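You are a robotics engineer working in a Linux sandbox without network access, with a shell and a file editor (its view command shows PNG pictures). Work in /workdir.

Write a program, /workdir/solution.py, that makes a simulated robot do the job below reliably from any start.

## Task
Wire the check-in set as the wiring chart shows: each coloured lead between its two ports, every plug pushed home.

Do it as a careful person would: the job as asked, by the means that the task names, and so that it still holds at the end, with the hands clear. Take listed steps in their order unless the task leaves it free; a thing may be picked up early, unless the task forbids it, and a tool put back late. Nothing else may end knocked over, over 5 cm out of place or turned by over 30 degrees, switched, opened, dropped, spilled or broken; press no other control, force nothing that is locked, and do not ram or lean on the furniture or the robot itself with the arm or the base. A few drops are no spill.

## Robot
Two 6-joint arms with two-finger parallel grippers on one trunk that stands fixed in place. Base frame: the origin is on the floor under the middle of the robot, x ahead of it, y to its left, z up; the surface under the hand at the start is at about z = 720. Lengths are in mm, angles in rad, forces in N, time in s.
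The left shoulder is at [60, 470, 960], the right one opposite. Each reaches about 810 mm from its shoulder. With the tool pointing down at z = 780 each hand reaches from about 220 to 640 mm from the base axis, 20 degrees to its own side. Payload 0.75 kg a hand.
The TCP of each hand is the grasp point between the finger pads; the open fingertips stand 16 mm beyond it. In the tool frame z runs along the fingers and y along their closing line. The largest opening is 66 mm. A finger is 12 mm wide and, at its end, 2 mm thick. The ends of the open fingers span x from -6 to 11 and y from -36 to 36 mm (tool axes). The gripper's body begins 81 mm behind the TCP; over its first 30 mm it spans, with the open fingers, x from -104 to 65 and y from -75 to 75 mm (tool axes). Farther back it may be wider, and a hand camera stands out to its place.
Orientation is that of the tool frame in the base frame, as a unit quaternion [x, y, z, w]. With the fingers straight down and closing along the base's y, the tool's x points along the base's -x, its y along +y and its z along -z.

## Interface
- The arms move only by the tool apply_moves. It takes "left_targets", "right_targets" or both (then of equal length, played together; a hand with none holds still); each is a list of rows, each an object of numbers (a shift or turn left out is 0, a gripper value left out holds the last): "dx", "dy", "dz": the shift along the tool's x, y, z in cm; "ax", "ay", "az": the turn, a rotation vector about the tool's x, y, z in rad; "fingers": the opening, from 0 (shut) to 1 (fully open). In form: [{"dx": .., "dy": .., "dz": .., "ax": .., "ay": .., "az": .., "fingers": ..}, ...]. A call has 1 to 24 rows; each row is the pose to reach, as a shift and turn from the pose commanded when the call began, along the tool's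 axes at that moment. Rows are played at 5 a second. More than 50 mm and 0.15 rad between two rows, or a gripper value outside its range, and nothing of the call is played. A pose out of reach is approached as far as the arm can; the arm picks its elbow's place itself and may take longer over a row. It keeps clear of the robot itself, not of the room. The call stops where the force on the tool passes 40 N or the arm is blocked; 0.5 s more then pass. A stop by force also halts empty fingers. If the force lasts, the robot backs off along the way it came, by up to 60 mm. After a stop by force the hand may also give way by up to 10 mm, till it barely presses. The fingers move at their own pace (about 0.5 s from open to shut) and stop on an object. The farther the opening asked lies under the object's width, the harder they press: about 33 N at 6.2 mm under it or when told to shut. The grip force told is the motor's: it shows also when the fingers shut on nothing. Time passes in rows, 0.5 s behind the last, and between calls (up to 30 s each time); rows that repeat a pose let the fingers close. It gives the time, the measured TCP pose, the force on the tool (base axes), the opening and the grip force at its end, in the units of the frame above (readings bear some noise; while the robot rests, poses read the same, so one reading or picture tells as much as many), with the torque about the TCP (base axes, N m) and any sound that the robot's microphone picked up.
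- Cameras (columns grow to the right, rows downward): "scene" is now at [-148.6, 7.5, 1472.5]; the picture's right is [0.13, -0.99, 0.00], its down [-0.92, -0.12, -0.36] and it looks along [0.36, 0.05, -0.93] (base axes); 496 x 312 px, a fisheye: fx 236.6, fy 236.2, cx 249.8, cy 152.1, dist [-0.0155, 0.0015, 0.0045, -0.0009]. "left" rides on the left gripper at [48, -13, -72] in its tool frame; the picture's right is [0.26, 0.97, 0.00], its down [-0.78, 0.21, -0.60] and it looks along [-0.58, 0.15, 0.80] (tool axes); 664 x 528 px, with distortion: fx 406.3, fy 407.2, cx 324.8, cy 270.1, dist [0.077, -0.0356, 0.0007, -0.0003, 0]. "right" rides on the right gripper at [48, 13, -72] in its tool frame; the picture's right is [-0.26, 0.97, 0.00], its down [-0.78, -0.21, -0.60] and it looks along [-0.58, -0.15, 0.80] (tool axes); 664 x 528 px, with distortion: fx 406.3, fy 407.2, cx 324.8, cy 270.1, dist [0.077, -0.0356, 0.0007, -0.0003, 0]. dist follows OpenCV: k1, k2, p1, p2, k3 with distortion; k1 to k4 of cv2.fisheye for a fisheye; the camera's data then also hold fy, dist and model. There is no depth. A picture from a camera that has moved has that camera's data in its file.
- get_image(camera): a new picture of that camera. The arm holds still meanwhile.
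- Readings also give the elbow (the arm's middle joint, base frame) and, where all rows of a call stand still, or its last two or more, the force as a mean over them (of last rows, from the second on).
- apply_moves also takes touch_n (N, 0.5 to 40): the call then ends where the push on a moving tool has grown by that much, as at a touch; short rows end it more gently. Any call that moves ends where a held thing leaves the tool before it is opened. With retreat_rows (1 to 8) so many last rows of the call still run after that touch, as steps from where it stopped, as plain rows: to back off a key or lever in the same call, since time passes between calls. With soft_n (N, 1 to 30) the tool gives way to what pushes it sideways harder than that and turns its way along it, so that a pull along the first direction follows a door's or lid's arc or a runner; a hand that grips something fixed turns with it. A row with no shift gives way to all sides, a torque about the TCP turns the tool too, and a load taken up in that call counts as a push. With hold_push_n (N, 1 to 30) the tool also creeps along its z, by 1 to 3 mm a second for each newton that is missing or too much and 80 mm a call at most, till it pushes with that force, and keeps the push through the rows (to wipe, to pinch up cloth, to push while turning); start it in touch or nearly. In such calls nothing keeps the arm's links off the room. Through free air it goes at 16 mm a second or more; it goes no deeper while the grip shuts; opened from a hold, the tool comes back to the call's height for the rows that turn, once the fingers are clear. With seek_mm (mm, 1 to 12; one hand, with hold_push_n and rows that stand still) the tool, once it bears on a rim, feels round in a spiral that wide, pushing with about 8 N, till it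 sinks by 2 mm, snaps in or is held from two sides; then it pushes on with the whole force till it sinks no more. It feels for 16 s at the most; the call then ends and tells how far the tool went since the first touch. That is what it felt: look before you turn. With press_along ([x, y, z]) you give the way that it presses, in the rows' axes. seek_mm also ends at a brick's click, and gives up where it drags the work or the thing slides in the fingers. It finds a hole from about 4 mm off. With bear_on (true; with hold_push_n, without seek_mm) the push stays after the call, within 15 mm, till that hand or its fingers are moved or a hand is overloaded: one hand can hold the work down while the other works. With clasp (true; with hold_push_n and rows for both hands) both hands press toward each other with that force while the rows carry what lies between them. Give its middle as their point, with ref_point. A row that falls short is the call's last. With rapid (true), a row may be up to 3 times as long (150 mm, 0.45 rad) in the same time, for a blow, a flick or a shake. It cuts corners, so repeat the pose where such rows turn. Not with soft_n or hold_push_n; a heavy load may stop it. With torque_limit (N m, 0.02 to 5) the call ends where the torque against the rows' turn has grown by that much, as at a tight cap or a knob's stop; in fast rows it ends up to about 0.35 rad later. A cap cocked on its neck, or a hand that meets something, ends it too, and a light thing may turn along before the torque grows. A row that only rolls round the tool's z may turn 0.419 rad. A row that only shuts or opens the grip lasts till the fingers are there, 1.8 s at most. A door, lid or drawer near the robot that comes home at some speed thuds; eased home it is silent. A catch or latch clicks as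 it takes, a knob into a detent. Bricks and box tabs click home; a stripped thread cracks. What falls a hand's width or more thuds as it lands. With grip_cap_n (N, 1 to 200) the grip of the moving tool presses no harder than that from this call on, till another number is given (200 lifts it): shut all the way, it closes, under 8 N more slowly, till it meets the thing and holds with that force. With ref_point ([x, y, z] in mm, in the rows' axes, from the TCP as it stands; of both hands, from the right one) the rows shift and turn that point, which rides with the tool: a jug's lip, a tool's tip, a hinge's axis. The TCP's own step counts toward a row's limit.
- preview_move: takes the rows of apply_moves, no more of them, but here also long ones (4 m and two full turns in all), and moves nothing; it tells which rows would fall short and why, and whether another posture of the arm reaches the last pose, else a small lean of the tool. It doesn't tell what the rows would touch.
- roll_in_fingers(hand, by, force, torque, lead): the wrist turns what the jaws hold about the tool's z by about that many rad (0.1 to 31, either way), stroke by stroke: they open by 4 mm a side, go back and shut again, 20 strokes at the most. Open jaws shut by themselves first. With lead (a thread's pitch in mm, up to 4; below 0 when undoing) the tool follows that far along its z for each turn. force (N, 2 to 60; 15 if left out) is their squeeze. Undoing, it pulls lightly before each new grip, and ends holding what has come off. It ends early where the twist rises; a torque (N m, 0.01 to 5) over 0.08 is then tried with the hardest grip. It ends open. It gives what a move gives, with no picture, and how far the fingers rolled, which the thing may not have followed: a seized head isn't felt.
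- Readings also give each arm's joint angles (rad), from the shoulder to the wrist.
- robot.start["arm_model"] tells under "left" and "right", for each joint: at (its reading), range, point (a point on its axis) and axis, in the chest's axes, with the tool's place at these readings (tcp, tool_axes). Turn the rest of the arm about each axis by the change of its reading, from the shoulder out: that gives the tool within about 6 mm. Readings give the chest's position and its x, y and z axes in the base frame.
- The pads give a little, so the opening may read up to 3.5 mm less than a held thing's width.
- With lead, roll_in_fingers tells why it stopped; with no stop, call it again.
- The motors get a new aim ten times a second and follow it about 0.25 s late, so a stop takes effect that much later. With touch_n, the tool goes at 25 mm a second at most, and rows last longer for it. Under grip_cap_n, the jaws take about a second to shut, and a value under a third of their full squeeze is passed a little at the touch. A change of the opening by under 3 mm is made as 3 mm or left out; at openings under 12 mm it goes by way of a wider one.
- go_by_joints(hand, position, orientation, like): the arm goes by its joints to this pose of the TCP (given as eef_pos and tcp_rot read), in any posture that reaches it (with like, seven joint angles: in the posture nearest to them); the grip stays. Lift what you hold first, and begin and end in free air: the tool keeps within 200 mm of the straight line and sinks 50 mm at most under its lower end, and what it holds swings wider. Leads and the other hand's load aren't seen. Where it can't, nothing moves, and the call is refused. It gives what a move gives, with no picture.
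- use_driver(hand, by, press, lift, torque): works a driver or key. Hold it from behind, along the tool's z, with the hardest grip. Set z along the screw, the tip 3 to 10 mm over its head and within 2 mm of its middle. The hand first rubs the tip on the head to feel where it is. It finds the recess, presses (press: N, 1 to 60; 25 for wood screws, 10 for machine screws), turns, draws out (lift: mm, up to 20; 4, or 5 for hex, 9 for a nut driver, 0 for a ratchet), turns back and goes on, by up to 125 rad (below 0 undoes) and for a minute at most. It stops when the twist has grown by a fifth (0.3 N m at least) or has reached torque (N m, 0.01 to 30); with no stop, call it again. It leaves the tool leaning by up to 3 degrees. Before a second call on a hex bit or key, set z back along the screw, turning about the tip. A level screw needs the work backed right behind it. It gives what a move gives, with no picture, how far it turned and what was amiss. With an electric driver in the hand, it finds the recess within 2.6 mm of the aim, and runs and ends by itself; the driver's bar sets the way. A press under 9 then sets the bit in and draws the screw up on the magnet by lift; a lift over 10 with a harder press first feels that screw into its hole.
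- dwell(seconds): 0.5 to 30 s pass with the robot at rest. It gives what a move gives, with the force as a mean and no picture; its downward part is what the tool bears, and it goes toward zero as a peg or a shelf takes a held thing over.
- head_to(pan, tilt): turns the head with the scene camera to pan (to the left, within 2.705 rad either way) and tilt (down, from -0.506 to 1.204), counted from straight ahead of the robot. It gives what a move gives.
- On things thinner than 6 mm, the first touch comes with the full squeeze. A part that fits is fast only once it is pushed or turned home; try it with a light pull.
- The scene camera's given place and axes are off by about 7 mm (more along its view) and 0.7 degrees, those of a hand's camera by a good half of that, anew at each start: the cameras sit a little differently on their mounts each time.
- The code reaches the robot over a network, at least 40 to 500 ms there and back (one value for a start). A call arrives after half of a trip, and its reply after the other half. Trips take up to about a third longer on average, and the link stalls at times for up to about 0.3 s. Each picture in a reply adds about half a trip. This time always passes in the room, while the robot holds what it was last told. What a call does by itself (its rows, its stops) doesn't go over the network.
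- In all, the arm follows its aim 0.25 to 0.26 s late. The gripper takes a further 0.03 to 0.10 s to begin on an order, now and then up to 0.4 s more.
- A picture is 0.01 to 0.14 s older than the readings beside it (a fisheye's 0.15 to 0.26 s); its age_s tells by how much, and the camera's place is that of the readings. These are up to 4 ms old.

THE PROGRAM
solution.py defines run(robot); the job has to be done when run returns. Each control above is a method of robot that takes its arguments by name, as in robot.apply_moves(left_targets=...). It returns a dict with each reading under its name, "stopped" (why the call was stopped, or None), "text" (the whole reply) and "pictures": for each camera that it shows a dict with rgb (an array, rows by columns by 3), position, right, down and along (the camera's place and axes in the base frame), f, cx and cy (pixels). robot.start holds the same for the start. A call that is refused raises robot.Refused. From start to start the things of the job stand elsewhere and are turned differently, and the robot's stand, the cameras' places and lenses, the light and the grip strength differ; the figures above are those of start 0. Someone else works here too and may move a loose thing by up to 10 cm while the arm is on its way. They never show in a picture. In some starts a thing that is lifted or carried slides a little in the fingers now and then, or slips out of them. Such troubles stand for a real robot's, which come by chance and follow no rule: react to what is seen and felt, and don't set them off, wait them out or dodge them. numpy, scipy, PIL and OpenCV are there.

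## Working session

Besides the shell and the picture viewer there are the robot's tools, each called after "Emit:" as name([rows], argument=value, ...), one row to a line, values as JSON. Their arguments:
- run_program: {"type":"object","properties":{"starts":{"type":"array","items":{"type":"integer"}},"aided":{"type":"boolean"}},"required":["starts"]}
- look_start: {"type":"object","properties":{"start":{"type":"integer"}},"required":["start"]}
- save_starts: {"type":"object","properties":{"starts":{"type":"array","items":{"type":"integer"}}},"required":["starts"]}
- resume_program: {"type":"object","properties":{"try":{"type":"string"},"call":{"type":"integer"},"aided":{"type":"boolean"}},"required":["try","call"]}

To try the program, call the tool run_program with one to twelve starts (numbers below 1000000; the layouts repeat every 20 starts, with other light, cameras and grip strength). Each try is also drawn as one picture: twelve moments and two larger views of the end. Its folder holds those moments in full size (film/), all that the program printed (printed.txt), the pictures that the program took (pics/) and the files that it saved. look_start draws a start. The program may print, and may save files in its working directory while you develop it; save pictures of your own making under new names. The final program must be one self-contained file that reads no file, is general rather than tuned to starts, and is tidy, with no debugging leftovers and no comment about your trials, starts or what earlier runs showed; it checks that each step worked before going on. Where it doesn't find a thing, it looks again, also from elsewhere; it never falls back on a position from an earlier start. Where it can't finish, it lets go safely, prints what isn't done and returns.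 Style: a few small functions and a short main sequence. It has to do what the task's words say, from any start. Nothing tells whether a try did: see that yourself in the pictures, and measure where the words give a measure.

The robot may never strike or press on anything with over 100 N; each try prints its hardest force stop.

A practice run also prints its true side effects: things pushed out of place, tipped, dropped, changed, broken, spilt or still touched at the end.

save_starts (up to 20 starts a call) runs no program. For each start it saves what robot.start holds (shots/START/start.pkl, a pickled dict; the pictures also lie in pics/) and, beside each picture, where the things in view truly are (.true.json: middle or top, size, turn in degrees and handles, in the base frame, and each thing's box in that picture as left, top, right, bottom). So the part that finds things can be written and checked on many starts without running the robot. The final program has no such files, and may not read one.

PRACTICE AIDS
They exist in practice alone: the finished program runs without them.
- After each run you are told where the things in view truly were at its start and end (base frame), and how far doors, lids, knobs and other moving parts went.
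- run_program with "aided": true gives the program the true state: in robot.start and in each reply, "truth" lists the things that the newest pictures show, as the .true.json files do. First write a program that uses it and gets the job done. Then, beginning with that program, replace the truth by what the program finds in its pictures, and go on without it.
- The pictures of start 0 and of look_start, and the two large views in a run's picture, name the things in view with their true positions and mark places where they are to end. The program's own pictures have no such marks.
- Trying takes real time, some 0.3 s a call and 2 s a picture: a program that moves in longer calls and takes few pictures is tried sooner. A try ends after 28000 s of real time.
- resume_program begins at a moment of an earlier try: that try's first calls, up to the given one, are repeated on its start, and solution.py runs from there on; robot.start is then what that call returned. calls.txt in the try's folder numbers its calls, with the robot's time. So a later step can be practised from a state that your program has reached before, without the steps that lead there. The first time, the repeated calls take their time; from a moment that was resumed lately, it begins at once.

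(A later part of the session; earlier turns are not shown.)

Emit:
run_program(starts=[16,17,18,19,27,28,33,26,31,32,23,21])

```text
start 16: the program ran to its end; ended at 1025 s after 665 calls; force stops 2, the hardest at 49 N; side effects: none; picture: runs/017_start16/film.png
truly, at the start (base frame, mm): green lead middle [260.0, 65.0, 724.0]; green plug middle [351.0, 156.0, 725.0], turned -75.0 degrees; green plug middle [384.0, 28.0, 725.0], turned -75.0 degrees; orange lead middle [272.0, 3.0, 723.0]; orange plug middle [364.0, 92.0, 725.0], turned -77.0 degrees; orange plug middle [394.0, -37.0, 725.0], turned -77.0 degrees; blue lead middle [295.0, -151.0, 723.0]; blue plug middle [406.0, -82.0, 727.0], turned -88.0 degrees; blue plug middle [410.0, -214.0, 727.0], turned -88.0 degrees; red lead middle [272.0, -291.0, 723.0]; red plug middle [401.0, -282.0, 726.0], turned -117.0 degrees; red plug middle [341.0, -400.0, 726.0], turned -117.0 degrees; short rail middle [325.0, 397.0, 728.0], turned 0.0 degrees; wiring chart middle [705.0, -171.0, 853.0], turned -91.0 degrees; short rail middle [325.0, 443.0, 728.0], turned 0.0 degrees
truly, at the end (base frame, mm): green lead middle [363.0, 141.0, 742.0]; green plug middle [466.0, 42.0, 761.0], turned -90.0 degrees; orange lead middle [358.0, 59.0, 740.0]; orange plug middle [466.0, -4.0, 761.0], turned -90.0 degrees; blue lead middle [359.0, -166.0, 739.0]; red lead middle [364.0, -248.0, 743.0]; red plug middle [466.0, -142.0, 761.0], turned -90.0 degrees; red plug middle [466.0, -354.0, 761.0], turned -91.0 degrees; short rail middle [325.0, 397.0, 728.0], turned 0.0 degrees; short rail middle [325.0, 443.0, 728.0], turned 0.0 degrees; long rail middle [380.0, 489.0, 728.0], turned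 0.0 degrees; long rail middle [380.0, 535.0, 728.0], turned 0.0 degrees; side wall middle [425.0, 588.0, 754.0], turned 0.0 degrees; side wall middle [425.0, 632.0, 754.0], turned 0.0 degrees; wall stand middle [425.0, 610.0, 728.0], turned -90.0 degrees; red goal wall middle [313.0, 755.0, 750.0], turned -90.0 degrees
[42] l30 gA [-82, 82, 14] f0.7 in@6 ok@18/1.0,-0.9 x-0.0 USB 1
[134] l30 gC [-116, 210, 15] f0.1 in@9 ok@12/1.0,-0.1 x0.0 PRINTER
[212] r30 bLAN [-63, -31, 2] f1.2 in@3 ok@13/1.3,-0.7 x0.1 LAN 2
[290] r30 bLAN [-59, -163, 1] f0.3 in@3 ok@13/0.8,-0.2 x-0.7 DOOR LOCKS
[368] r20 rDC [-126, -356, -27] f0.7 in@6 ok@12s/0.8,-0.4 x-0.5 POWER
[441] r30 rDC [-66, -238, -26] f1.9 in@6 ok@13/1.6,-0.7 x-0.5 DC IN
[514] r30 oA [-72, 16, 12] f1.6 in@6 ok@15/1.2,-0.9 x0.0 USB 2
[585] l30 oC [-102, 145, 11] f-0.0 in@15 ok@15/1.0,-0.4 x0.5 KEY WRITER
review x-0.2 x-0.3 x-0.2 x-0.4 x-0.0 x-0.5 x-0.4 x-0.4
All leads are plugged in.
calls 665 t 1024.8 cpu 48

start 17: the program ran to its end; ended at 1006 s after 777 calls; force stops 8, the hardest at 40 N; side effects: none; picture: runs/017_start17/film.png
truly, at the start (base frame, mm): green lead middle [304.0, 117.0, 724.0]; green plug middle [429.0, 160.0, 725.0], turned -103.0 degrees; green plug middle [396.0, 31.0, 725.0], turned -99.0 degrees; orange lead middle [338.0, 50.0, 723.0]; orange plug middle [450.0, 115.0, 725.0], turned -91.0 degrees; orange plug middle [447.0, -17.0, 725.0], turned -92.0 degrees; blue lead middle [289.0, -130.0, 723.0]; blue plug middle [401.0, -63.0, 727.0], turned -90.0 degrees; blue plug middle [402.0, -195.0, 727.0], turned -90.0 degrees; red lead middle [268.0, -308.0, 723.0]; red plug middle [376.0, -237.0, 726.0], turned -87.0 degrees; red plug middle [382.0, -369.0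, 726.0], turned -87.0 degrees; wiring chart middle [714.0, 15.0, 853.0], turned -89.0 degrees; short rail middle [325.0, 397.0, 728.0], turned 0.0 degrees
truly, at the end (base frame, mm): green lead middle [363.0, 141.0, 742.0]; green plug middle [466.0, 238.0, 761.0], turned -90.0 degrees; orange lead middle [358.0, 59.0, 740.0]; blue lead middle [359.0, -166.0, 739.0]; blue plug middle [469.0, -240.0, 761.0], turned -90.0 degrees; red lead middle [364.0, -249.0, 742.0]; red plug middle [466.0, -142.0, 761.0], turned -90.0 degrees; red plug middle [466.0, -354.0, 761.0], turned -90.0 degrees; short rail middle [325.0, 397.0, 728.0], turned 0.0 degrees; short rail middle [325.0, 443.0, 728.0], turned 0.0 degrees; long rail middle [380.0, 489.0, 728.0], turned 0.0 degrees; long rail middle [380.0, 535.0, 728.0], turned 0.0 degrees; side wall middle [425.0, 588.0, 754.0], turned 0.0 degrees; side wall middle [425.0, 632.0, 754.0], turned 0.0 degrees; wall stand middle [425.0, 610.0, 728.0], turned -90.0 degrees
[41] r30 rDC [-90, -186, 2] f1.7 in@3 ok@13s/1.6,-1.2 x-0.4 DC IN
[118] r16 rDC [-82, -322, -33] f0.3 in@6 ok@12s/1.6,0.9 x-0.1 POWER
[191] l30 gC [-37, 207, -13] f0.4 in@9 ok@12/0.6,-0.5 x-0.1 PRINTER
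[266] l30 gA [-70, 78, -25] f0.8 in@9 ok@15/1.3,-0.3 x-0.3 USB 1
[345] r30 oA [-19, 33, -2] f1.4 in@6 ok@18/1.0,-0.7 x-0.1 USB 2
[425] l30 oC [-16, 166, 0] f0.1 in@12 ok@15/0.6,-0.1 x0.1 KEY WRITER
[502] r30 bLAN [-68, -13, 0] f1.3 in@3 ok@13s/1.4,-0.7 x-0.1 LAN 2
[569] r30 bLAN [-67, -145, 1] f0.6 in@3 ok@13/1.2,-0.4 x0.1 DOOR LOCKS
review x-0.5 x-0.0 x-0.2 x-3.7 retake NO@33ss/4.8,1.4 x-3.3 retake NO@27ss/4.1,1.4 x-4.7 retake NO@27s/2.9,-1.3 x0.1 x-0.5 x1.0 x-0.7
[718] r30 bLAN [32, -60, -3] nopick
- missing1 x-0.8 LAN 2
review x-0.2 x-0.0 x-0.4 x-0.9 x-0.2 x-0.4 x-0.5 x-0.8
All leads are plugged in.
calls 777 t 1006.1 cpu 53

start 18: the program ran to its end; ended at 988 s after 817 calls; force stops 23, the hardest at 58 N; side effects: none; picture: runs/017_start18/film.png
truly, at the start (base frame, mm): green lead middle [329.0, 197.0, 723.0]; green plug middle [406.0, 299.0, 725.0], turned -68.0 degrees; green plug middle [456.0, 176.0, 725.0], turned -68.0 degrees; orange lead middle [368.0, -60.0, 723.0]; orange plug middle [496.0, -19.0, 725.0], turned -103.0 degrees; orange plug middle [452.0, -152.0, 725.0], turned -100.0 degrees; blue lead middle [351.0, -58.0, 724.0]; blue plug middle [444.0, 31.0, 727.0], turned -78.0 degrees; blue plug middle [477.0, -91.0, 727.0], turned -74.0 degrees; red lead middle [378.0, -302.0, 723.0]; red plug middle [500.0, -259.0, 726.0], turned -101.0 degrees; red plug middle [474.0, -389.0, 726.0], turned -101.0 degrees; short rail middle [375.0, 397.0, 728.0], turned 0.0 degrees; short rail middle [375.0, 443.0, 728.0], turned 0.0 degrees; wiring chart middle [809.0, -130.0, 853.0], turned -89.0 degrees
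truly, at the end (base frame, mm): green lead middle [413.0, 141.0, 740.0]; green plug middle [516.0, 238.0, 761.0], turned -90.0 degrees; orange lead middle [413.0, 42.0, 740.0]; blue lead middle [429.0, -123.0, 743.0]; red lead middle [415.0, -248.0, 740.0]; red plug middle [516.0, -354.0, 761.0], turned -91.0 degrees; short rail middle [375.0, 397.0, 728.0], turned 0.0 degrees; short rail middle [375.0, 443.0, 728.0], turned 0.0 degrees; long rail middle [430.0, 489.0, 728.0], turned 0.0 degrees; long rail middle [430.0, 535.0, 728.0], turned 0.0 degrees; side wall middle [475.0, 588.0, 754.0], turned 0.0 degrees; side wall middle [475.0, 632.0, 754.0], turned 0.0 degrees; wall stand middle [475.0, 610.0, 728.0], turned -90.0 degrees
[42] l30 gC [-111, 355, 22] f-0.2 in@9 ok@12/0.9,-0.6 x-0.7 PRINTER
[120] r16 rDC [-41, -341, -11] f1.0 in@9 ok@13s/1.1,-0.9 x-0.2 POWER
[195] l30 gA [-62, 232, 23] f0.7 in@9 ok@13s/0.6,-1.0 x-0.9 USB 1
[272] r30 bLAN [-42, -38, 16] f-0.5 in@3 ok@12s/0.5,0.2 x-0.5 DOOR LOCKS
[347] r30 bLAN [-77, 83, 47] L(-4,0,0,32)r5 f0.7 in@3 ok@13/1.2,-0.3 x0.3 LAN 2
[427] l35 oC [-19, 28, -12] L(-42,0,0,14)r5 f0.6 in@9 ok@13/1.0,-0.3 x-1.8 KEY WRITER
[504] r35 oA [-67, -101, -48] f1.2 in@6 ok@18s/1.4,-0.6 x0.2 USB 2
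[573] r30 rDC [-15, -212, -12] nopick
[595] r30 rDC [-15, -213, -12] nopick
[617] r30 rDC [-15, -213, -12] L(0,0,0,29)r4 nopick
[643] r30 rDC [-16, -212, -12] L(0,0,0,29)r4 f1.4 in@9 ok@13/1.4,-1.0 x-0.1 DC IN
review x-0.6 xNONE x-0.4 x-0.4 x-0.0 x-0.2 x-1.1 x-0.9
[738] r30 bLAN [-34, -175, -32] f-0.8 in@3 ok@12/0.6,-0.0 x-0.7 DOOR LOCKS
review x-0.6 x-0.7 x0.1 x-0.4 x-0.3 x-0.4 x-0.4 x-1.0
All leads are plugged in.
calls 817 t 988.2 cpu 58

start 19: the program ran to its end; ended at 798 s after 670 calls; force stops 1, the hardest at 40 N; side effects: none; picture: runs/017_start19/film.png
truly, at the start (base frame, mm): green lead middle [272.0, 116.0, 724.0]; green plug middle [375.0, 185.0, 725.0], turned -89.0 degrees; green plug middle [389.0, 57.0, 725.0], turned -87.0 degrees; orange lead middle [318.0, 77.0, 723.0]; orange plug middle [439.0, 101.0, 725.0], turned -113.0 degrees; orange plug middle [401.0, -26.0, 725.0], turned -110.0 degrees; blue lead middle [265.0, -150.0, 723.0]; blue plug middle [372.0, -75.0, 727.0], turned -85.0 degrees; blue plug middle [383.0, -207.0, 727.0], turned -85.0 degrees; red lead middle [308.0, -301.0, 723.0]; red plug middle [426.0, -248.0, 726.0], turned -97.0 degrees; red plug middle [411.0, -379.0, 726.0], turned -97.0 degrees; short rail middle [325.0, 397.0, 728.0], turned 0.0 degrees; short rail middle [325.0, 443.0, 728.0], turned 0.0 degrees
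truly, at the end (base frame, mm): green lead middle [363.0, 141.0, 741.0]; green plug middle [466.0, 238.0, 761.0], turned -90.0 degrees; orange lead middle [358.0, 59.0, 740.0]; blue lead middle [359.0, -165.0, 739.0]; blue plug middle [469.0, -240.0, 761.0], turned -90.0 degrees; red lead middle [364.0, -249.0, 742.0]; red plug middle [466.0, -142.0, 761.0], turned -90.0 degrees; red plug middle [466.0, -354.0, 761.0], turned -90.0 degrees; short rail middle [325.0, 397.0, 728.0], turned 0.0 degrees; short rail middle [325.0, 443.0, 728.0], turned 0.0 degrees; long rail middle [380.0, 489.0, 728.0], turned 0.0 degrees; long rail middle [380.0, 535.0, 728.0], turned 0.0 degrees; side wall middle [425.0, 588.0, 754.0], turned 0.0 degrees; side wall middle [425.0, 632.0, 754.0], turned 0.0 degrees; wall stand middle [425.0, 610.0, 728.0], turned -90.0 degrees; red goal wall middle [314.0, 755.0, 750.0], turned -90.0 degrees
[43] r30 rDC [-39, -200, -7] f1.8 in@6 ok@18/1.6,-1.0 x-0.4 DC IN
[136] r20 rDC [-54, -334, -32] f0.9 in@3 ok@12s/1.3,-0.9 x-0.6 POWER
[208] l30 gC [-91, 235, 1] f-0.1 in@9 ok@12/0.5,-0.5 x-0.3 PRINTER
[283] l30 gA [-73, 104, -23] f0.3 in@6 ok@18/0.9,-0.6 x-0.2 USB 1
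[360] l30 oA [-66, 20, -20] f1.2 in@6 ok@13/0.8,-0.7 x-0.7 USB 2
[450] l30 oC [-27, 146, -21] f-0.1 in@9 ok@13/0.5,-0.4 x-0.3 KEY WRITER
[523] r30 bLAN [-97, -25, 5] f1.5 in@3 ok@15/1.4,-1.0 x-0.4 LAN 2
[590] r30 bLAN [-86, -157, 1] f0.8 in@3 ok@13/1.5,-0.7 x-0.4 DOOR LOCKS
review x-0.7 x-0.3 x-0.7 x-0.4 x0.1 x-0.2 x-0.8 x-0.6
All leads are plugged in.
calls 670 t 797.9 cpu 51

start 27: the program ran to its end; ended at 1253 s after 905 calls; force stops 1, the hardest at 40 N; side effects: none; picture: runs/017_start27/film.png
truly, at the start (base frame, mm): green lead middle [287.0, 283.0, 723.0]; green plug middle [409.0, 323.0, 725.0], turned -103.0 degrees; green plug middle [380.0, 194.0, 725.0], turned -103.0 degrees; orange lead middle [305.0, -48.0, 723.0]; orange plug middle [413.0, 23.0, 725.0], turned -88.0 degrees; orange plug middle [418.0, -109.0, 725.0], turned -88.0 degrees; blue lead middle [336.0, -144.0, 725.0]; blue plug middle [447.0, -75.0, 727.0], turned -88.0 degrees; blue plug middle [451.0, -207.0, 727.0], turned -88.0 degrees; red lead middle [339.0, -241.0, 723.0]; red plug middle [441.0, -163.0, 726.0], turned -83.0 degrees; red plug middle [457.0, -294.0, 726.0], turned -83.0 degrees; short rail middle [325.0, 397.0, 728.0], turned 0.0 degrees; short rail middle [325.0, 443.0, 728.0], turned 0.0 degrees
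truly, at the end (base frame, mm): green lead middle [363.0, 140.0, 741.0]; green plug middle [466.0, 238.0, 761.0], turned -90.0 degrees; green plug middle [466.0, 42.0, 761.0], turned -90.0 degrees; orange lead middle [361.0, 50.0, 738.0]; orange plug middle [466.0, 128.0, 761.0], turned -90.0 degrees; orange plug middle [466.0, -4.0, 761.0], turned -90.0 degrees; blue lead middle [362.0, -120.0, 739.0]; blue plug middle [456.0, -10.0, 729.0], turned -92.0 degrees; red lead middle [365.0, -248.0, 740.0]; red plug middle [466.0, -142.0, 761.0], turned -90.0 degrees; red plug middle [466.0, -354.0, 761.0], turned -91.0 degrees; short rail middle [325.0, 397.0, 728.0], turned 0.0 degrees; short rail middle [325.0, 443.0, 728.0], turned 0.0 degrees; long rail middle [380.0, 489.0, 728.0], turned 0.0 degrees; long rail middle [380.0, 535.0, 728.0], turned 0.0 degrees; side wall middle [425.0, 588.0, 754.0], turned 0.0 degrees
[42] l30 oC [-53, 73, 2] put
[104] l30 gA [-86, 241, -13] missing1 f0.5 in@6 ok@13/1.5,-0.7 x0.2 USB 1
[197] l35 gC [-60, 370, 47] f-0.2 in@6 ok@12/0.9,-0.6 x0.1 PRINTER
[272] r30 bLAN [-18, -157, 1] put
[309] r16 rDC [-8, -243, 6] f1.0 in@3 ok@13s/1.2,-1.0 x0.3 POWER
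[385] r30 rDC [-24, -112, 8] f1.7 in@3 ok@13/1.6,-0.7 x0.3 DC IN
[458] l30 oC [-45, 182, 17] f-0.1 in@12 ok@12/0.9,-0.5 x0.8 KEY WRITER
[531] r30 bLAN [-41, -191, -14] f0.7 in@3 ok@13/1.2,-0.7 x0.2 DOOR LOCKS
[597] r30 oA [-48, -62, -19] f0.7 in@9 ok@13/1.3,-1.0 x0.2 USB 2
- missing1 xNONE
- missing1 xNONE
- missing1 xNONE
- missing1 xNONE
- missing1 xNONE
- missing1 xNONE
- missing1 xNONE
Not plugged in: LAN 2
calls 905 t 1253.3 cpu 81

start 28: the program ran to its end; ended at 1717 s after 1033 calls; force stops 3, the hardest at 40 N; side effects: none; picture: runs/017_start28/film.png
truly, at the start (base frame, mm): green lead middle [284.0, 130.0, 723.0]; green plug middle [389.0, 204.0, 725.0], turned -85.0 degrees; green plug middle [400.0, 73.0, 725.0], turned -85.0 degrees; orange lead middle [330.0, -109.0, 723.0]; orange plug middle [412.0, -9.0, 725.0], turned -70.0 degrees; orange plug middle [457.0, -133.0, 725.0], turned -70.0 degrees; blue lead middle [277.0, -22.0, 724.0]; blue plug middle [394.0, 36.0, 727.0], turned -94.0 degrees; blue plug middle [386.0, -95.0, 727.0], turned -93.0 degrees; red lead middle [281.0, -317.0, 723.0]; red plug middle [391.0, -249.0, 726.0], turned -89.0 degrees; red plug middle [393.0, -381.0, 726.0], turned -89.0 degrees; short rail middle [325.0, 397.0, 728.0], turned 0.0 degrees; short rail middle [325.0, 443.0, 728.0], turned 0.0 degrees
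truly, at the end (base frame, mm): green lead middle [363.0, 140.0, 739.0]; green plug middle [466.0, 237.0, 761.0], turned -89.0 degrees; green plug middle [466.0, 42.0, 761.0], turned -90.0 degrees; orange lead middle [363.0, 22.0, 732.0]; orange plug middle [466.0, 128.0, 761.0], turned -90.0 degrees; orange plug middle [454.0, -120.0, 725.0], turned -124.0 degrees; blue lead middle [359.0, -169.0, 739.0]; blue plug middle [469.0, -240.0, 761.0], turned -90.0 degrees; red lead middle [365.0, -248.0, 740.0]; red plug middle [466.0, -142.0, 761.0], turned -90.0 degrees; red plug middle [466.0, -354.0, 761.0], turned -91.0 degrees; short rail middle [325.0, 397.0, 728.0], turned 0.0 degrees; short rail middle [325.0, 443.0, 728.0], turned 0.0 degrees; long rail middle [380.0, 489.0, 728.0], turned 0.0 degrees; long rail middle [380.0, 535.0, 728.0], turned 0.0 degrees; side wall middle [425.0, 588.0, 754.0], turned 0.0 degrees
[42] l30 gC [-77, 255, 4] nofeel nofeel nofeel f-0.9 in@9 ok@12s/0.2,-0.3 x-0.3 PRINTER
[160] r8 rDC [-72, -331, 1] put
[194] r16 rDC [-41, -302, 5] f0.7 NOIN@5 f1.3 in@3 ok@13s/1.7,-0.2 x0.5 POWER
[290] r30 rDC [-75, -199, 1] f1.8 NOIN@5 f1.7 NOIN@5 f1.7 in@6 ok@15/1.8,-1.0 x0.1 DC IN
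[408] r30 bLAN [-83, -46, -3] f0.6 in@3 ok@13/1.2,-0.9 x-0.2 DOOR LOCKS
[497] r30 bLAN [-75, 88, 45] f0.5 in@3 ok@13s/1.0,-0.6 x0.0 LAN 2
[583] l30 gA [-65, 122, -14] f0.4 in@6 ok@13/1.0,-0.8 x-0.1 USB 1
[658] l30 oC [-55, 46, 20] f-0.4 in@9 ok@15/1.0,-0.4 x0.7 KEY WRITER
[730] r30 oA [-15, -78, -34] nopick
[745] r30 oA [-15, -78, -34] nopick
[760] r30 oA [-15, -78, -34] nopick
[771] r30 oA [-15, -78, -34] nopick
[786] r30 oA [-15, -78, -34] nopick
[801] r30 oA [-15, -78, -34] nopick
[816] r30 oA [-15, -78, -34] nopick
[831] r30 oA [-15, -78, -34] nopick
[842] r30 oA [-15, -78, -34] nopick
[857] r30 oA [-15, -78, -34] nopick
[872] r30 oA [-15, -78, -34] nopick
[887] r30 oA [-15, -78, -34] nopick
[902] r30 oA [-15, -78, -34] nopick
[913] r30 oA [-15, -78, -34] nopick
[928] r30 oA [-15, -78, -34] nopick
[943] r30 oA [-15, -78, -34] nopick
[954] r30 oA [-15, -78, -34] nopick
[969] r30 oA [-15, -78, -34] nopick
[984] r30 oA [-15, -78, -34] nopick
[999] r30 oA [-15, -78, -34] nopick
[1014] r30 oA [-15, -78, -34] nopick
[1025] r30 oA [-15, -78, -34] nopick
Not plugged in: USB 2
calls 1033 t 1716.6 cpu 100

start 33: the program ran to its end; ended at 1051 s after 834 calls; force stops 4, the hardest at 40 N; side effects: none; picture: runs/017_start33/film.png
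truly, at the start (base frame, mm): green lead middle [286.0, 141.0, 723.0]; green plug middle [400.0, 200.0, 725.0], turned -93.0 degrees; green plug middle [392.0, 68.0, 725.0], turned -93.0 degrees; orange lead middle [324.0, -12.0, 724.0]; orange plug middle [460.0, -11.0, 725.0], turned -119.0 degrees; orange plug middle [373.0, -133.0, 726.0], turned -126.0 degrees; blue lead middle [335.0, -156.0, 723.0]; blue plug middle [438.0, -76.0, 727.0], turned -88.0 degrees; blue plug middle [455.0, -209.0, 727.0], turned -83.0 degrees; red lead middle [307.0, -396.0, 723.0]; red plug middle [367.0, -282.0, 726.0], turned -59.0 degrees; red plug middle [436.0, -395.0, 726.0], turned -59.0 degrees; short rail middle [325.0, 397.0, 728.0], turned 0.0 degrees; wiring chart middle [709.0, -42.0, 853.0], turned -88.0 degrees
truly, at the end (base frame, mm): green lead middle [363.0, 140.0, 740.0]; green plug middle [466.0, 238.0, 761.0], turned -90.0 degrees; orange lead middle [358.0, 62.0, 740.0]; blue lead middle [359.0, -166.0, 739.0]; blue plug middle [469.0, -240.0, 761.0], turned -90.0 degrees; red lead middle [364.0, -248.0, 743.0]; red plug middle [466.0, -142.0, 761.0], turned -90.0 degrees; red plug middle [466.0, -354.0, 761.0], turned -91.0 degrees; short rail middle [325.0, 397.0, 728.0], turned 0.0 degrees; short rail middle [325.0, 443.0, 728.0], turned 0.0 degrees; long rail middle [380.0, 489.0, 728.0], turned 0.0 degrees; long rail middle [380.0, 535.0, 728.0], turned 0.0 degrees; side wall middle [425.0, 588.0, 754.0], turned 0.0 degrees; side wall middle [425.0, 632.0, 754.0], turned 0.0 degrees; wall stand middle [425.0, 610.0, 728.0], turned -90.0 degrees
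[42] l30 oC [-8, 32, -29] f-0.3 in@12 ok@12/0.7,-0.0 x-0.3 KEY WRITER
[121] r30 oA [-96, -89, -45] f0.9 in@6 ok@15/1.1,-0.8 x-0.2 USB 2
[201] r30 bLAN [-31, -25, 2] f0.5 in@3 ok@15s/1.2,-0.7 xNONE
[306] r16 rDC [-31, -338, 31] missing1 f1.2 in@3 ok@13ss/1.3,-1.2 x0.1 POWER
[412] r25 rDC [-100, -230, 6] missing1 f1.1 in@6 ok@13/1.9,-0.9 xNONE
[516] r35 bLAN [-14, -158, 7] missing2 f0.0 in@3 ok@15s/1.3,-0.6 x-0.4 DOOR LOCKS
[614] l30 gA [-74, 118, -3] missing2 f0.7 in@6 ok@13/1.2,-0.3 x-0.2 USB 1
[716] l30 gC [-65, 251, 7] missing2 f-0.9 in@9 ok@12/0.9,-0.5 x-0.4 PRINTER
- missing2 x-0.6 x-0.6 DC IN LAN 2
review x-0.5 x-0.2 x-0.5 x-0.2 x-0.1 x-0.2 x0.0 x-0.3
All leads are plugged in.
calls 834 t 1050.8 cpu 70

start 26: the program ran to its end; ended at 1174 s after 897 calls; force stops 6, the hardest at 41 N; side effects: none; picture: runs/017_start26/film.png
truly, at the start (base frame, mm): green lead middle [395.0, 232.0, 723.0]; green plug middle [504.0, 299.0, 725.0], turned -89.0 degrees; green plug middle [506.0, 167.0, 725.0], turned -89.0 degrees; orange lead middle [351.0, 35.0, 723.0]; orange plug middle [479.0, 29.0, 725.0], turned -124.0 degrees; orange plug middle [406.0, -82.0, 725.0], turned -124.0 degrees; blue lead middle [351.0, -153.0, 723.0]; blue plug middle [480.0, -98.0, 727.0], turned -106.0 degrees; blue plug middle [443.0, -224.0, 727.0], turned -106.0 degrees; red lead middle [389.0, -378.0, 723.0]; red plug middle [498.0, -308.0, 726.0], turned -88.0 degrees; red plug middle [503.0, -440.0, 726.0], turned -88.0 degrees; short rail middle [375.0, 347.0, 728.0], turned 0.0 degrees; short rail middle [375.0, 393.0, 728.0], turned 0.0 degrees
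truly, at the end (base frame, mm): green lead middle [416.0, 108.0, 733.0]; green plug middle [496.0, 266.0, 725.0], turned -45.0 degrees; orange lead middle [408.0, 13.0, 740.0]; blue lead middle [412.0, -237.0, 740.0]; blue plug middle [519.0, -290.0, 761.0], turned -90.0 degrees; red lead middle [414.0, -299.0, 743.0]; red plug middle [516.0, -404.0, 761.0], turned -90.0 degrees; short rail middle [375.0, 393.0, 728.0], turned 0.0 degrees; short rail middle [375.0, 347.0, 728.0], turned 0.0 degrees; long rail middle [430.0, 439.0, 728.0], turned 0.0 degrees; long rail middle [430.0, 485.0, 728.0], turned 0.0 degrees; side wall middle [475.0, 538.0, 754.0], turned 0.0 degrees; side wall middle [475.0, 582.0, 754.0], turned 0.0 degrees; wall stand middle [475.0, 560.0, 728.0], turned -90.0 degrees; red goal wall middle [364.0, 705.0, 750.0], turned -90.0 degrees; corner post middle [304.0, 710.0, 762.0], turned -90.0 degrees
[44] l30 oC [-39, 121, -33] f-0.2 NOIN@15 f-0.1 in@15 ok@12s/0.8,-0.1 x-0.7 KEY WRITER
[197] r30 oA [-112, 11, -33] missing1 L(-16,0,0,33)r5 f0.7 in@9 ok@13s/1.2,-0.5 x0.4 USB 2
[301] l35 gA [-10, 268, 1] f0.6 in@6 ok@18/1.5,-0.6 x-0.7 USB 1
[380] r30 bLAN [-39, 0, -16] f0.9 in@6 ok@18/0.8,-0.1 xNONE
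[489] r16 rDC [-13, -339, 2] missing1 f0.3 in@3 ok@12s/1.0,0.6 x0.1 POWER
[592] r30 rDC [-18, -209, -6] missing2 L(0,0,0,29)r4 f1.6 in@6 ok@15s/1.7,-1.1 x0.1 DC IN
[701] r30 bLAN [-76, -125, 1] missing1 L(0,0,0,32)r0 f-0.7 in@3 ok@13s/-0.0,-0.1 x-0.2 DOOR LOCKS
- missing1 xNONE x-0.1 LAN 2
- xNONE
- missing1 xNONE
- xNONE
- xNONE
- xNONE
- xNONE
- xNONE
Not plugged in: PRINTER
calls 897 t 1174.1 cpu 71

start 31: the program ran to its end; ended at 902 s after 762 calls; force stops 3, the hardest at 40 N; side effects: none; picture: runs/017_start31/film.png
truly, at the start (base frame, mm): green lead middle [307.0, 53.0, 723.0]; green plug middle [411.0, 128.0, 725.0], turned -85.0 degrees; green plug middle [422.0, -3.0, 725.0], turned -85.0 degrees; orange lead middle [269.0, -34.0, 724.0]; orange plug middle [354.0, 63.0, 725.0], turned -72.0 degrees; orange plug middle [394.0, -63.0, 725.0], turned -72.0 degrees; blue lead middle [335.0, -204.0, 723.0]; blue plug middle [454.0, -153.0, 727.0], turned -97.0 degrees; blue plug middle [440.0, -285.0, 727.0], turned -96.0 degrees; red lead middle [274.0, -324.0, 724.0]; red plug middle [403.0, -343.0, 726.0], turned -68.0 degrees; short rail middle [325.0, 347.0, 728.0], turned 0.0 degrees
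truly, at the end (base frame, mm): green lead middle [363.0, 90.0, 740.0]; green plug middle [466.0, -8.0, 761.0], turned -90.0 degrees; orange lead middle [357.0, 11.0, 742.0]; orange plug middle [466.0, 78.0, 761.0], turned -90.0 degrees; orange plug middle [466.0, -54.0, 761.0], turned -90.0 degrees; blue lead middle [359.0, -217.0, 740.0]; blue plug middle [469.0, -146.0, 761.0], turned -90.0 degrees; red lead middle [364.0, -298.0, 744.0]; red plug middle [466.0, -192.0, 761.0], turned -90.0 degrees; red plug middle [466.0, -404.0, 762.0], turned -90.0 degrees; short rail middle [325.0, 393.0, 728.0], turned 0.0 degrees; short rail middle [325.0, 347.0, 728.0], turned 0.0 degrees; long rail middle [380.0, 439.0, 728.0], turned 0.0 degrees; long rail middle [380.0, 485.0, 728.0], turned 0.0 degrees; side wall middle [425.0, 538.0, 754.0], turned 0.0 degrees; side wall middle [425.0, 582.0, 754.0], turned 0.0 degrees
[43] r30 bLAN [-14, -55, -7] f1.1 in@3 ok@15/1.4,-1.1 x0.3 LAN 2
[135] r20 bLAN [-29, -186, -7] f1.0 in@3 ok@13s/1.2,-1.1 x-0.0 DOOR LOCKS
[213] r30 oA [-72, 41, 18] f1.3 in@9 ok@15/1.1,-0.6 x0.2 USB 2
[291] l30 oC [-113, 167, 15] f-0.0 NOIN@15 f0.1 NOIN@15 f0.1 in@12 ok@18/0.9,-0.3 x0.0 KEY WRITER
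[464] r16 rDC [-115, -113, 28] f1.5 in@3 ok@13s/1.5,-1.0 x0.1 DC IN
[540] r16 rDC [-60, -241, -6] f1.0 in@3 ok@12s/0.9,-0.8 x0.4 POWER
[610] l30 gA [-44, 98, 5] f1.1 in@9 ok@13/1.2,-0.7 x-0.1 USB 1
[680] l30 gC [-55, 230, 5] f-0.3 in@9 ok@13/0.9,-0.5 x-0.3 PRINTER
review x-0.1 x0.4 x-0.2 x-0.9 x0.1 x0.1 x-0.1 x0.4
All leads are plugged in.
calls 762 t 902.0 cpu 51

start 32: the program ran to its end; ended at 990 s after 850 calls; force stops 9, the hardest at 40 N; side effects: none; picture: runs/017_start32/film.png
truly, at the start (base frame, mm): green lead middle [341.0, 174.0, 723.0]; green plug middle [406.0, 284.0, 725.0], turned -61.0 degrees; green plug middle [470.0, 169.0, 725.0], turned -61.0 degrees; orange lead middle [323.0, 51.0, 725.0]; orange plug middle [437.0, 105.0, 726.0], turned -95.0 degrees; orange plug middle [430.0, -19.0, 725.0], turned -96.0 degrees; blue lead middle [376.0, 7.0, 723.0]; blue plug middle [502.0, 39.0, 727.0], turned -105.0 degrees; blue plug middle [467.0, -88.0, 727.0], turned -106.0 degrees; red lead middle [363.0, -375.0, 723.0]; red plug middle [445.0, -276.0, 726.0], turned -70.0 degrees; red plug middle [490.0, -400.0, 726.0], turned -70.0 degrees
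truly, at the end (base frame, mm): green lead middle [413.0, 139.0, 742.0]; green plug middle [516.0, 237.0, 761.0], turned -89.0 degrees; orange lead middle [408.0, 66.0, 741.0]; blue lead middle [409.0, -165.0, 739.0]; blue plug middle [519.0, -240.0, 761.0], turned -91.0 degrees; red lead middle [416.0, -240.0, 754.0]; red plug middle [516.0, -354.0, 761.0], turned -89.0 degrees; short rail middle [375.0, 397.0, 728.0], turned 0.0 degrees; short rail middle [375.0, 443.0, 728.0], turned 0.0 degrees; long rail middle [430.0, 489.0, 728.0], turned 0.0 degrees; long rail middle [430.0, 535.0, 728.0], turned 0.0 degrees; side wall middle [475.0, 588.0, 754.0], turned 0.0 degrees; side wall middle [475.0, 632.0, 754.0], turned 0.0 degrees; wall stand middle [475.0, 610.0, 728.0], turned -90.0 degrees; red goal wall middle [364.0, 755.0, 750.0], turned -90.0 degrees; corner post middle [304.0, 760.0, 762.0], turned -90.0 degrees
[43] r30 bLAN [-52, -41, -16] f0.3 in@3 ok@13/0.6,-0.6 x0.0 DOOR LOCKS
[120] l30 oC [-78, 154, -5] f-0.3 in@12 ok@12s/0.4,-0.0 x-0.4 KEY WRITER
[197] r35 oA [-83, 5, -16] f1.0 in@9 ok@22/0.9,-0.9 x0.0 USB 2
[279] r35 bLAN [-18, 91, 41] L(0,0,0,32)r0 nopick
[312] r35 bLAN [-21, 86, 42] L(0,0,0,32)r0 nopick
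[359] r35 bLAN [-21, 86, 43] f0.3 in@3 ok@13s/1.0,-0.6 x0.3 LAN 2
[438] l30 gA [-48, 226, 29] f1.0 in@9 ok@13/1.1,-0.5 x0.1 USB 1
[515] l30 gC [-113, 343, 47] f-0.1 in@9 ok@12s/2.2,0.6 x0.2 PRINTER
[585] r20 rDC [-26, -345, 20] f0.7 in@6 ok@13s/1.6,-0.8 x0.2 POWER
[652] r30 rDC [-72, -225, -2] f1.0 in@6 ok@18/1.7,-1.1 x-0.0 DC IN
review x-0.4 x-0.4 x0.0 x-0.1 xNONE x-0.2 x-0.2 x0.2
[743] r35 oA [-57, -110, -50] L(-42,0,0,14)r5 f1.0 in@9 ok@18/0.6,-0.8 x-0.6 USB 2
review x-3.3 retake NO@22sssss/7.7,0.9 x0.1 x-0.8 x0.1 x-0.6 x-0.6 x-0.1 x-0.3 x-0.1
All leads are plugged in.
calls 850 t 989.7 cpu 64

start 23: the program ran to its end; ended at 1323 s after 1110 calls; force stops 11, the hardest at 40 N; side effects: none; picture: runs/017_start23/film.png
truly, at the start (base frame, mm): green lead middle [378.0, 176.0, 723.0]; green plug middle [494.0, 232.0, 725.0], turned -95.0 degrees; green plug middle [482.0, 100.0, 725.0], turned -95.0 degrees; orange lead middle [343.0, -150.0, 723.0]; orange plug middle [415.0, -51.0, 725.0], turned -70.0 degrees; orange plug middle [476.0, -167.0, 725.0], turned -72.0 degrees; blue lead middle [314.0, -181.0, 724.0]; blue plug middle [448.0, -105.0, 727.0], turned -81.0 degrees; blue plug middle [401.0, -275.0, 727.0], turned -100.0 degrees; red lead middle [347.0, -343.0, 723.0]; red plug middle [471.0, -304.0, 726.0], turned -103.0 degrees; red plug middle [441.0, -433.0, 726.0], turned -103.0 degrees; short rail middle [375.0, 347.0, 728.0], turned 0.0 degrees; wiring chart middle [767.0, -201.0, 853.0], turned -92.0 degrees; short rail middle [375.0, 393.0, 728.0], turned 0.0 degrees
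truly, at the end (base frame, mm): green lead middle [413.0, 90.0, 740.0]; green plug middle [516.0, 188.0, 761.0], turned -90.0 degrees; orange lead middle [408.0, 12.0, 740.0]; blue lead middle [476.0, -167.0, 746.0]; blue plug middle [519.0, -146.0, 761.0], turned -90.0 degrees; blue plug middle [519.0, -290.0, 761.0], turned -91.0 degrees; red lead middle [415.0, -298.0, 739.0]; red plug middle [516.0, -404.0, 761.0], turned -91.0 degrees; short rail middle [375.0, 393.0, 728.0], turned 0.0 degrees; short rail middle [375.0, 347.0, 728.0], turned 0.0 degrees; long rail middle [430.0, 439.0, 728.0], turned 0.0 degrees; long rail middle [430.0, 485.0, 728.0], turned 0.0 degrees; side wall middle [475.0, 538.0, 754.0], turned 0.0 degrees; side wall middle [475.0, 582.0, 754.0], turned 0.0 degrees; wall stand middle [475.0, 560.0, 728.0], turned -90.0 degrees; corner post middle [304.0, 710.0, 762.0], turned -90.0 degrees
[42] l35 gA [-34, 199, -5] f0.2 in@6 ok@15s/1.0,-0.3 x-0.3 USB 1
[121] l35 gC [-22, 332, 30] f-0.5 in@12 ok@12/1.0,-0.5 x-0.1 PRINTER
[216] r30 oC [-101, 54, 20] put
[252] r16 rDC [-75, -335, -13] f1.3 in@6 ok@15s/1.8,-0.6 x0.4 POWER
[330] r30 rDC [-45, -207, -13] f0.8 NOIN@5 f1.0 in@6 ok@13s/0.9,0.4 x-0.3 DC IN
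[429] r30 bLAN [-118, -178, -16] f0.5 in@6 ok@13/1.4,-0.7 x-0.2 DOOR LOCKS
[504] r30 bLAN [-69, -4, 13] f-0.5 NOIN@5 f1.2 in@3 ok@15/1.5,-0.7 xNONE
[626] r30 oA [-37, -66, -14] missing1 L(0,0,0,33)r0 nopick
[685] r30 oA [-37, -66, -14] missing1 L(0,0,0,33)r0 nopick
[743] l30 oC [-76, 179, 25] missing1 f0.1 in@9 ok@15/0.9,-0.2 x0.4 KEY WRITER
[845] r30 oA [-39, -66, -33] missing1 L(0,0,0,33)r0 nofeel f1.2 NOIN@0 nofeel nofeel put
[977] r30 oA [-74, 8, -28] missing1 f1.4 in@6 ok@15/1.8,-0.7 x0.3 USB 2
- missing1 x-3.4 retake NO@18ss/0.2,-0.2 x0.0 LAN 2
review x-0.2 x-0.7 x-0.3 x-0.0 x0.1 x-0.1 x0.5 x-0.0
All leads are plugged in.
calls 1110 t 1323.3 cpu 90

start 21: the program ran to its end; ended at 1043 s after 773 calls; force stops 3, the hardest at 40 N; side effects: none; picture: runs/017_start21/film.png
truly, at the start (base frame, mm): green lead middle [255.0, 12.0, 721.0]; green plug middle [336.0, 113.0, 725.0], turned -65.0 degrees; green plug middle [378.0, -5.0, 727.0], turned -67.0 degrees; orange lead middle [342.0, 10.0, 724.0]; orange plug middle [455.0, 70.0, 725.0], turned -92.0 degrees; orange plug middle [449.0, -62.0, 725.0], turned -94.0 degrees; blue lead middle [346.0, -88.0, 723.0]; blue plug middle [461.0, -24.0, 727.0], turned -91.0 degrees; blue plug middle [458.0, -156.0, 727.0], turned -91.0 degrees; red lead middle [275.0, -288.0, 722.0]; red plug middle [392.0, -233.0, 726.0], turned -96.0 degrees; red plug middle [379.0, -364.0, 726.0], turned -96.0 degrees; short rail middle [375.0, 347.0, 728.0], turned 0.0 degrees; short rail middle [375.0, 393.0, 728.0], turned 0.0 degrees
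truly, at the end (base frame, mm): green lead middle [413.0, 91.0, 740.0]; green plug middle [516.0, 188.0, 761.0], turned -90.0 degrees; orange lead middle [434.0, -38.0, 744.0]; orange plug middle [515.0, 77.0, 761.0], turned -88.0 degrees; blue lead middle [414.0, -200.0, 739.0]; blue plug middle [519.0, -146.0, 762.0], turned -90.0 degrees; blue plug middle [519.0, -290.0, 761.0], turned -91.0 degrees; red lead middle [415.0, -297.0, 739.0]; red plug middle [516.0, -404.0, 761.0], turned -90.0 degrees; short rail middle [375.0, 393.0, 728.0], turned 0.0 degrees; short rail middle [375.0, 347.0, 728.0], turned 0.0 degrees; long rail middle [430.0, 439.0, 728.0], turned 0.0 degrees; long rail middle [430.0, 485.0, 728.0], turned 0.0 degrees; side wall middle [475.0, 538.0, 754.0], turned 0.0 degrees; side wall middle [475.0, 582.0, 754.0], turned 0.0 degrees; wall stand middle [475.0, 560.0, 728.0], turned -90.0 degrees
[41] r25 bLAN [-61, -56, -1] f0.5 in@3 ok@13s/1.2,-0.9 x-0.6 DOOR LOCKS
[132] l30 gC [-181, 219, 24] put
[178] r30 rDC [-124, -135, -5] L(0,0,0,29)r0 f1.4 in@6 ok@12/1.4,-0.6 x-0.0 DC IN
[276] r20 rDC [-136, -271, -33] f0.6 in@6 ok@12s/1.3,-0.8 x0.4 POWER
[363] l30 oC [-60, 169, -2] f-0.3 in@15 ok@18/0.7,-0.9 x0.8 KEY WRITER
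[455] l30 gC [-189, 215, 25] f-0.5 in@9 ok@12/0.8,-0.5 x-0.7 PRINTER
[539] l35 gA [-123, 87, -34] f0.5 in@9 ok@27s/1.3,-1.0 x-0.6 USB 1
[618] r30 oA [-66, 14, -17] f1.0 in@9 ok@13/1.3,-0.4 x0.1 USB 2
[688] r25 bLAN [-67, 81, 49] L(0,0,0,32)r0 f1.2 in@3 ok@15s/1.3,-0.6 x0.3 LAN 2
review x0.1 x-0.3 x-0.2 x0.1 x-0.1 x-0.3 x-0.8 x-0.6
All leads are plugged in.
calls 773 t 1042.6 cpu 65
```

```bash
cd /workdir && grep -h "SEARCH\|OVER" runs/017_start27/log.txt | cut -c1-260 | head -22; python3 dev/top.py 017_start27 2 0.95 0 1 3 4 5 7 8 9
```

```text
[41] OVER {('blue', 'red'): 2, ('blue', 'orange'): 3}
[41] SEARCH from 11 [('oA', [-48, -59, 2], 1.0), ('gA', [-86, 241, -13], 1.0), ('oC', [-53, 73, 2], 1.0), ('bLAN', [-22, -24, 2], 1.0), ('rDC', [-9, -243, 6], 0.98), ('rDC', [-25, -112, 7], 0.98), ('bLAN', [-18, -156, 2], 0.97), ('gC', [-57, 371, -13], 0.95)]
[103] OVER {('blue', 'red'): 4, ('blue', 'orange'): 5}
[103] SEARCH from 62 [('oA', [-47, -62, -16], 1.0), ('bLAN', [-22, -24, 2], 1.0), ('rDC', [-9, -243, 6], 1.0), ('rDC', [-25, -112, 6], 1.0), ('oC', [-45, 182, 17], 1.0), ('gA', [-86, 241, -13], 1.0), ('bLAN', [-18, -156, 1], 0.98)]
[197] OVER {('blue', 'red'): 6, ('blue', 'orange'): 6, ('green', 'orange'): 2}
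[197] SEARCH from 167 [('oC', [-45, 182, 17], 1.0), ('bLAN', [-22, -24, 2], 1.0), ('rDC', [-9, -243, 6], 1.0), ('oA', [-48, -62, -16], 1.0), ('rDC', [-24, -112, 6], 0.98), ('bLAN', [-18, -156, 1], 0.97), ('gC', [-60, 370, 47], 0.89)]
[272] OVER {('blue', 'red'): 6, ('blue', 'orange'): 7, ('green', 'orange'): 4}
[272] SEARCH from 257 [('oC', [-45, 182, 17], 1.0), ('bLAN', [-22, -24, 2], 1.0), ('oA', [-47, -61, -16], 1.0), ('rDC', [-24, -112, 7], 0.98), ('rDC', [-8, -243, 6], 0.93), ('bLAN', [-18, -157, 1], 0.72)]
[308] OVER {('blue', 'red'): 6, ('blue', 'orange'): 8, ('green', 'orange'): 5}
[308] SEARCH from 293 [('rDC', [-24, -111, 7], 1.0), ('bLAN', [-22, -24, 2], 1.0), ('oA', [-47, -62, -16], 1.0), ('rDC', [-8, -243, 6], 0.98), ('oC', [-45, 182, 17], 0.95), ('bLAN', [-44, -190, -4], 0.73)]
[384] OVER {('blue', 'red'): 7, ('blue', 'orange'): 10, ('green', 'orange'): 6}
[384] SEARCH from 371 [('oA', [-47, -61, -16], 1.0), ('oC', [-45, 182, 17], 1.0), ('rDC', [-24, -112, 8], 0.98), ('bLAN', [-22, -24, 2], 0.97), ('bLAN', [-44, -190, -5], 0.95)]
[458] OVER {('blue', 'red'): 9, ('blue', 'orange'): 11, ('green', 'orange'): 7}
[458] SEARCH from 445 [('oA', [-47, -62, -16], 1.0), ('bLAN', [-22, -24, 2], 0.98), ('bLAN', [-41, -191, -14], 0.93), ('oC', [-45, 182, 17], 0.91)]
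[531] OVER {('blue', 'red'): 11, ('blue', 'orange'): 13, ('green', 'orange'): 9}
[531] SEARCH from 520 [('oA', [-47, -62, -19], 0.95), ('bLAN', [-41, -191, -14], 0.93), ('bLAN', [-22, -24, -1], 0.92)]
[597] OVER {('blue', 'red'): 12, ('blue', 'orange'): 15, ('green', 'orange'): 10}
[597] SEARCH from 591 [('oA', [-48, -62, -19], 1.0), ('bLAN', [-47, -24, 179], 0.98)]
[692] OVER {('blue', 'red'): 17, ('blue', 'orange'): 15, ('green', 'orange'): 13}
[692] SEARCH from 660 []
[728] OVER {('blue', 'red'): 22, ('blue', 'orange'): 16, ('green', 'orange'): 15}
[728] SEARCH from 694 []
```

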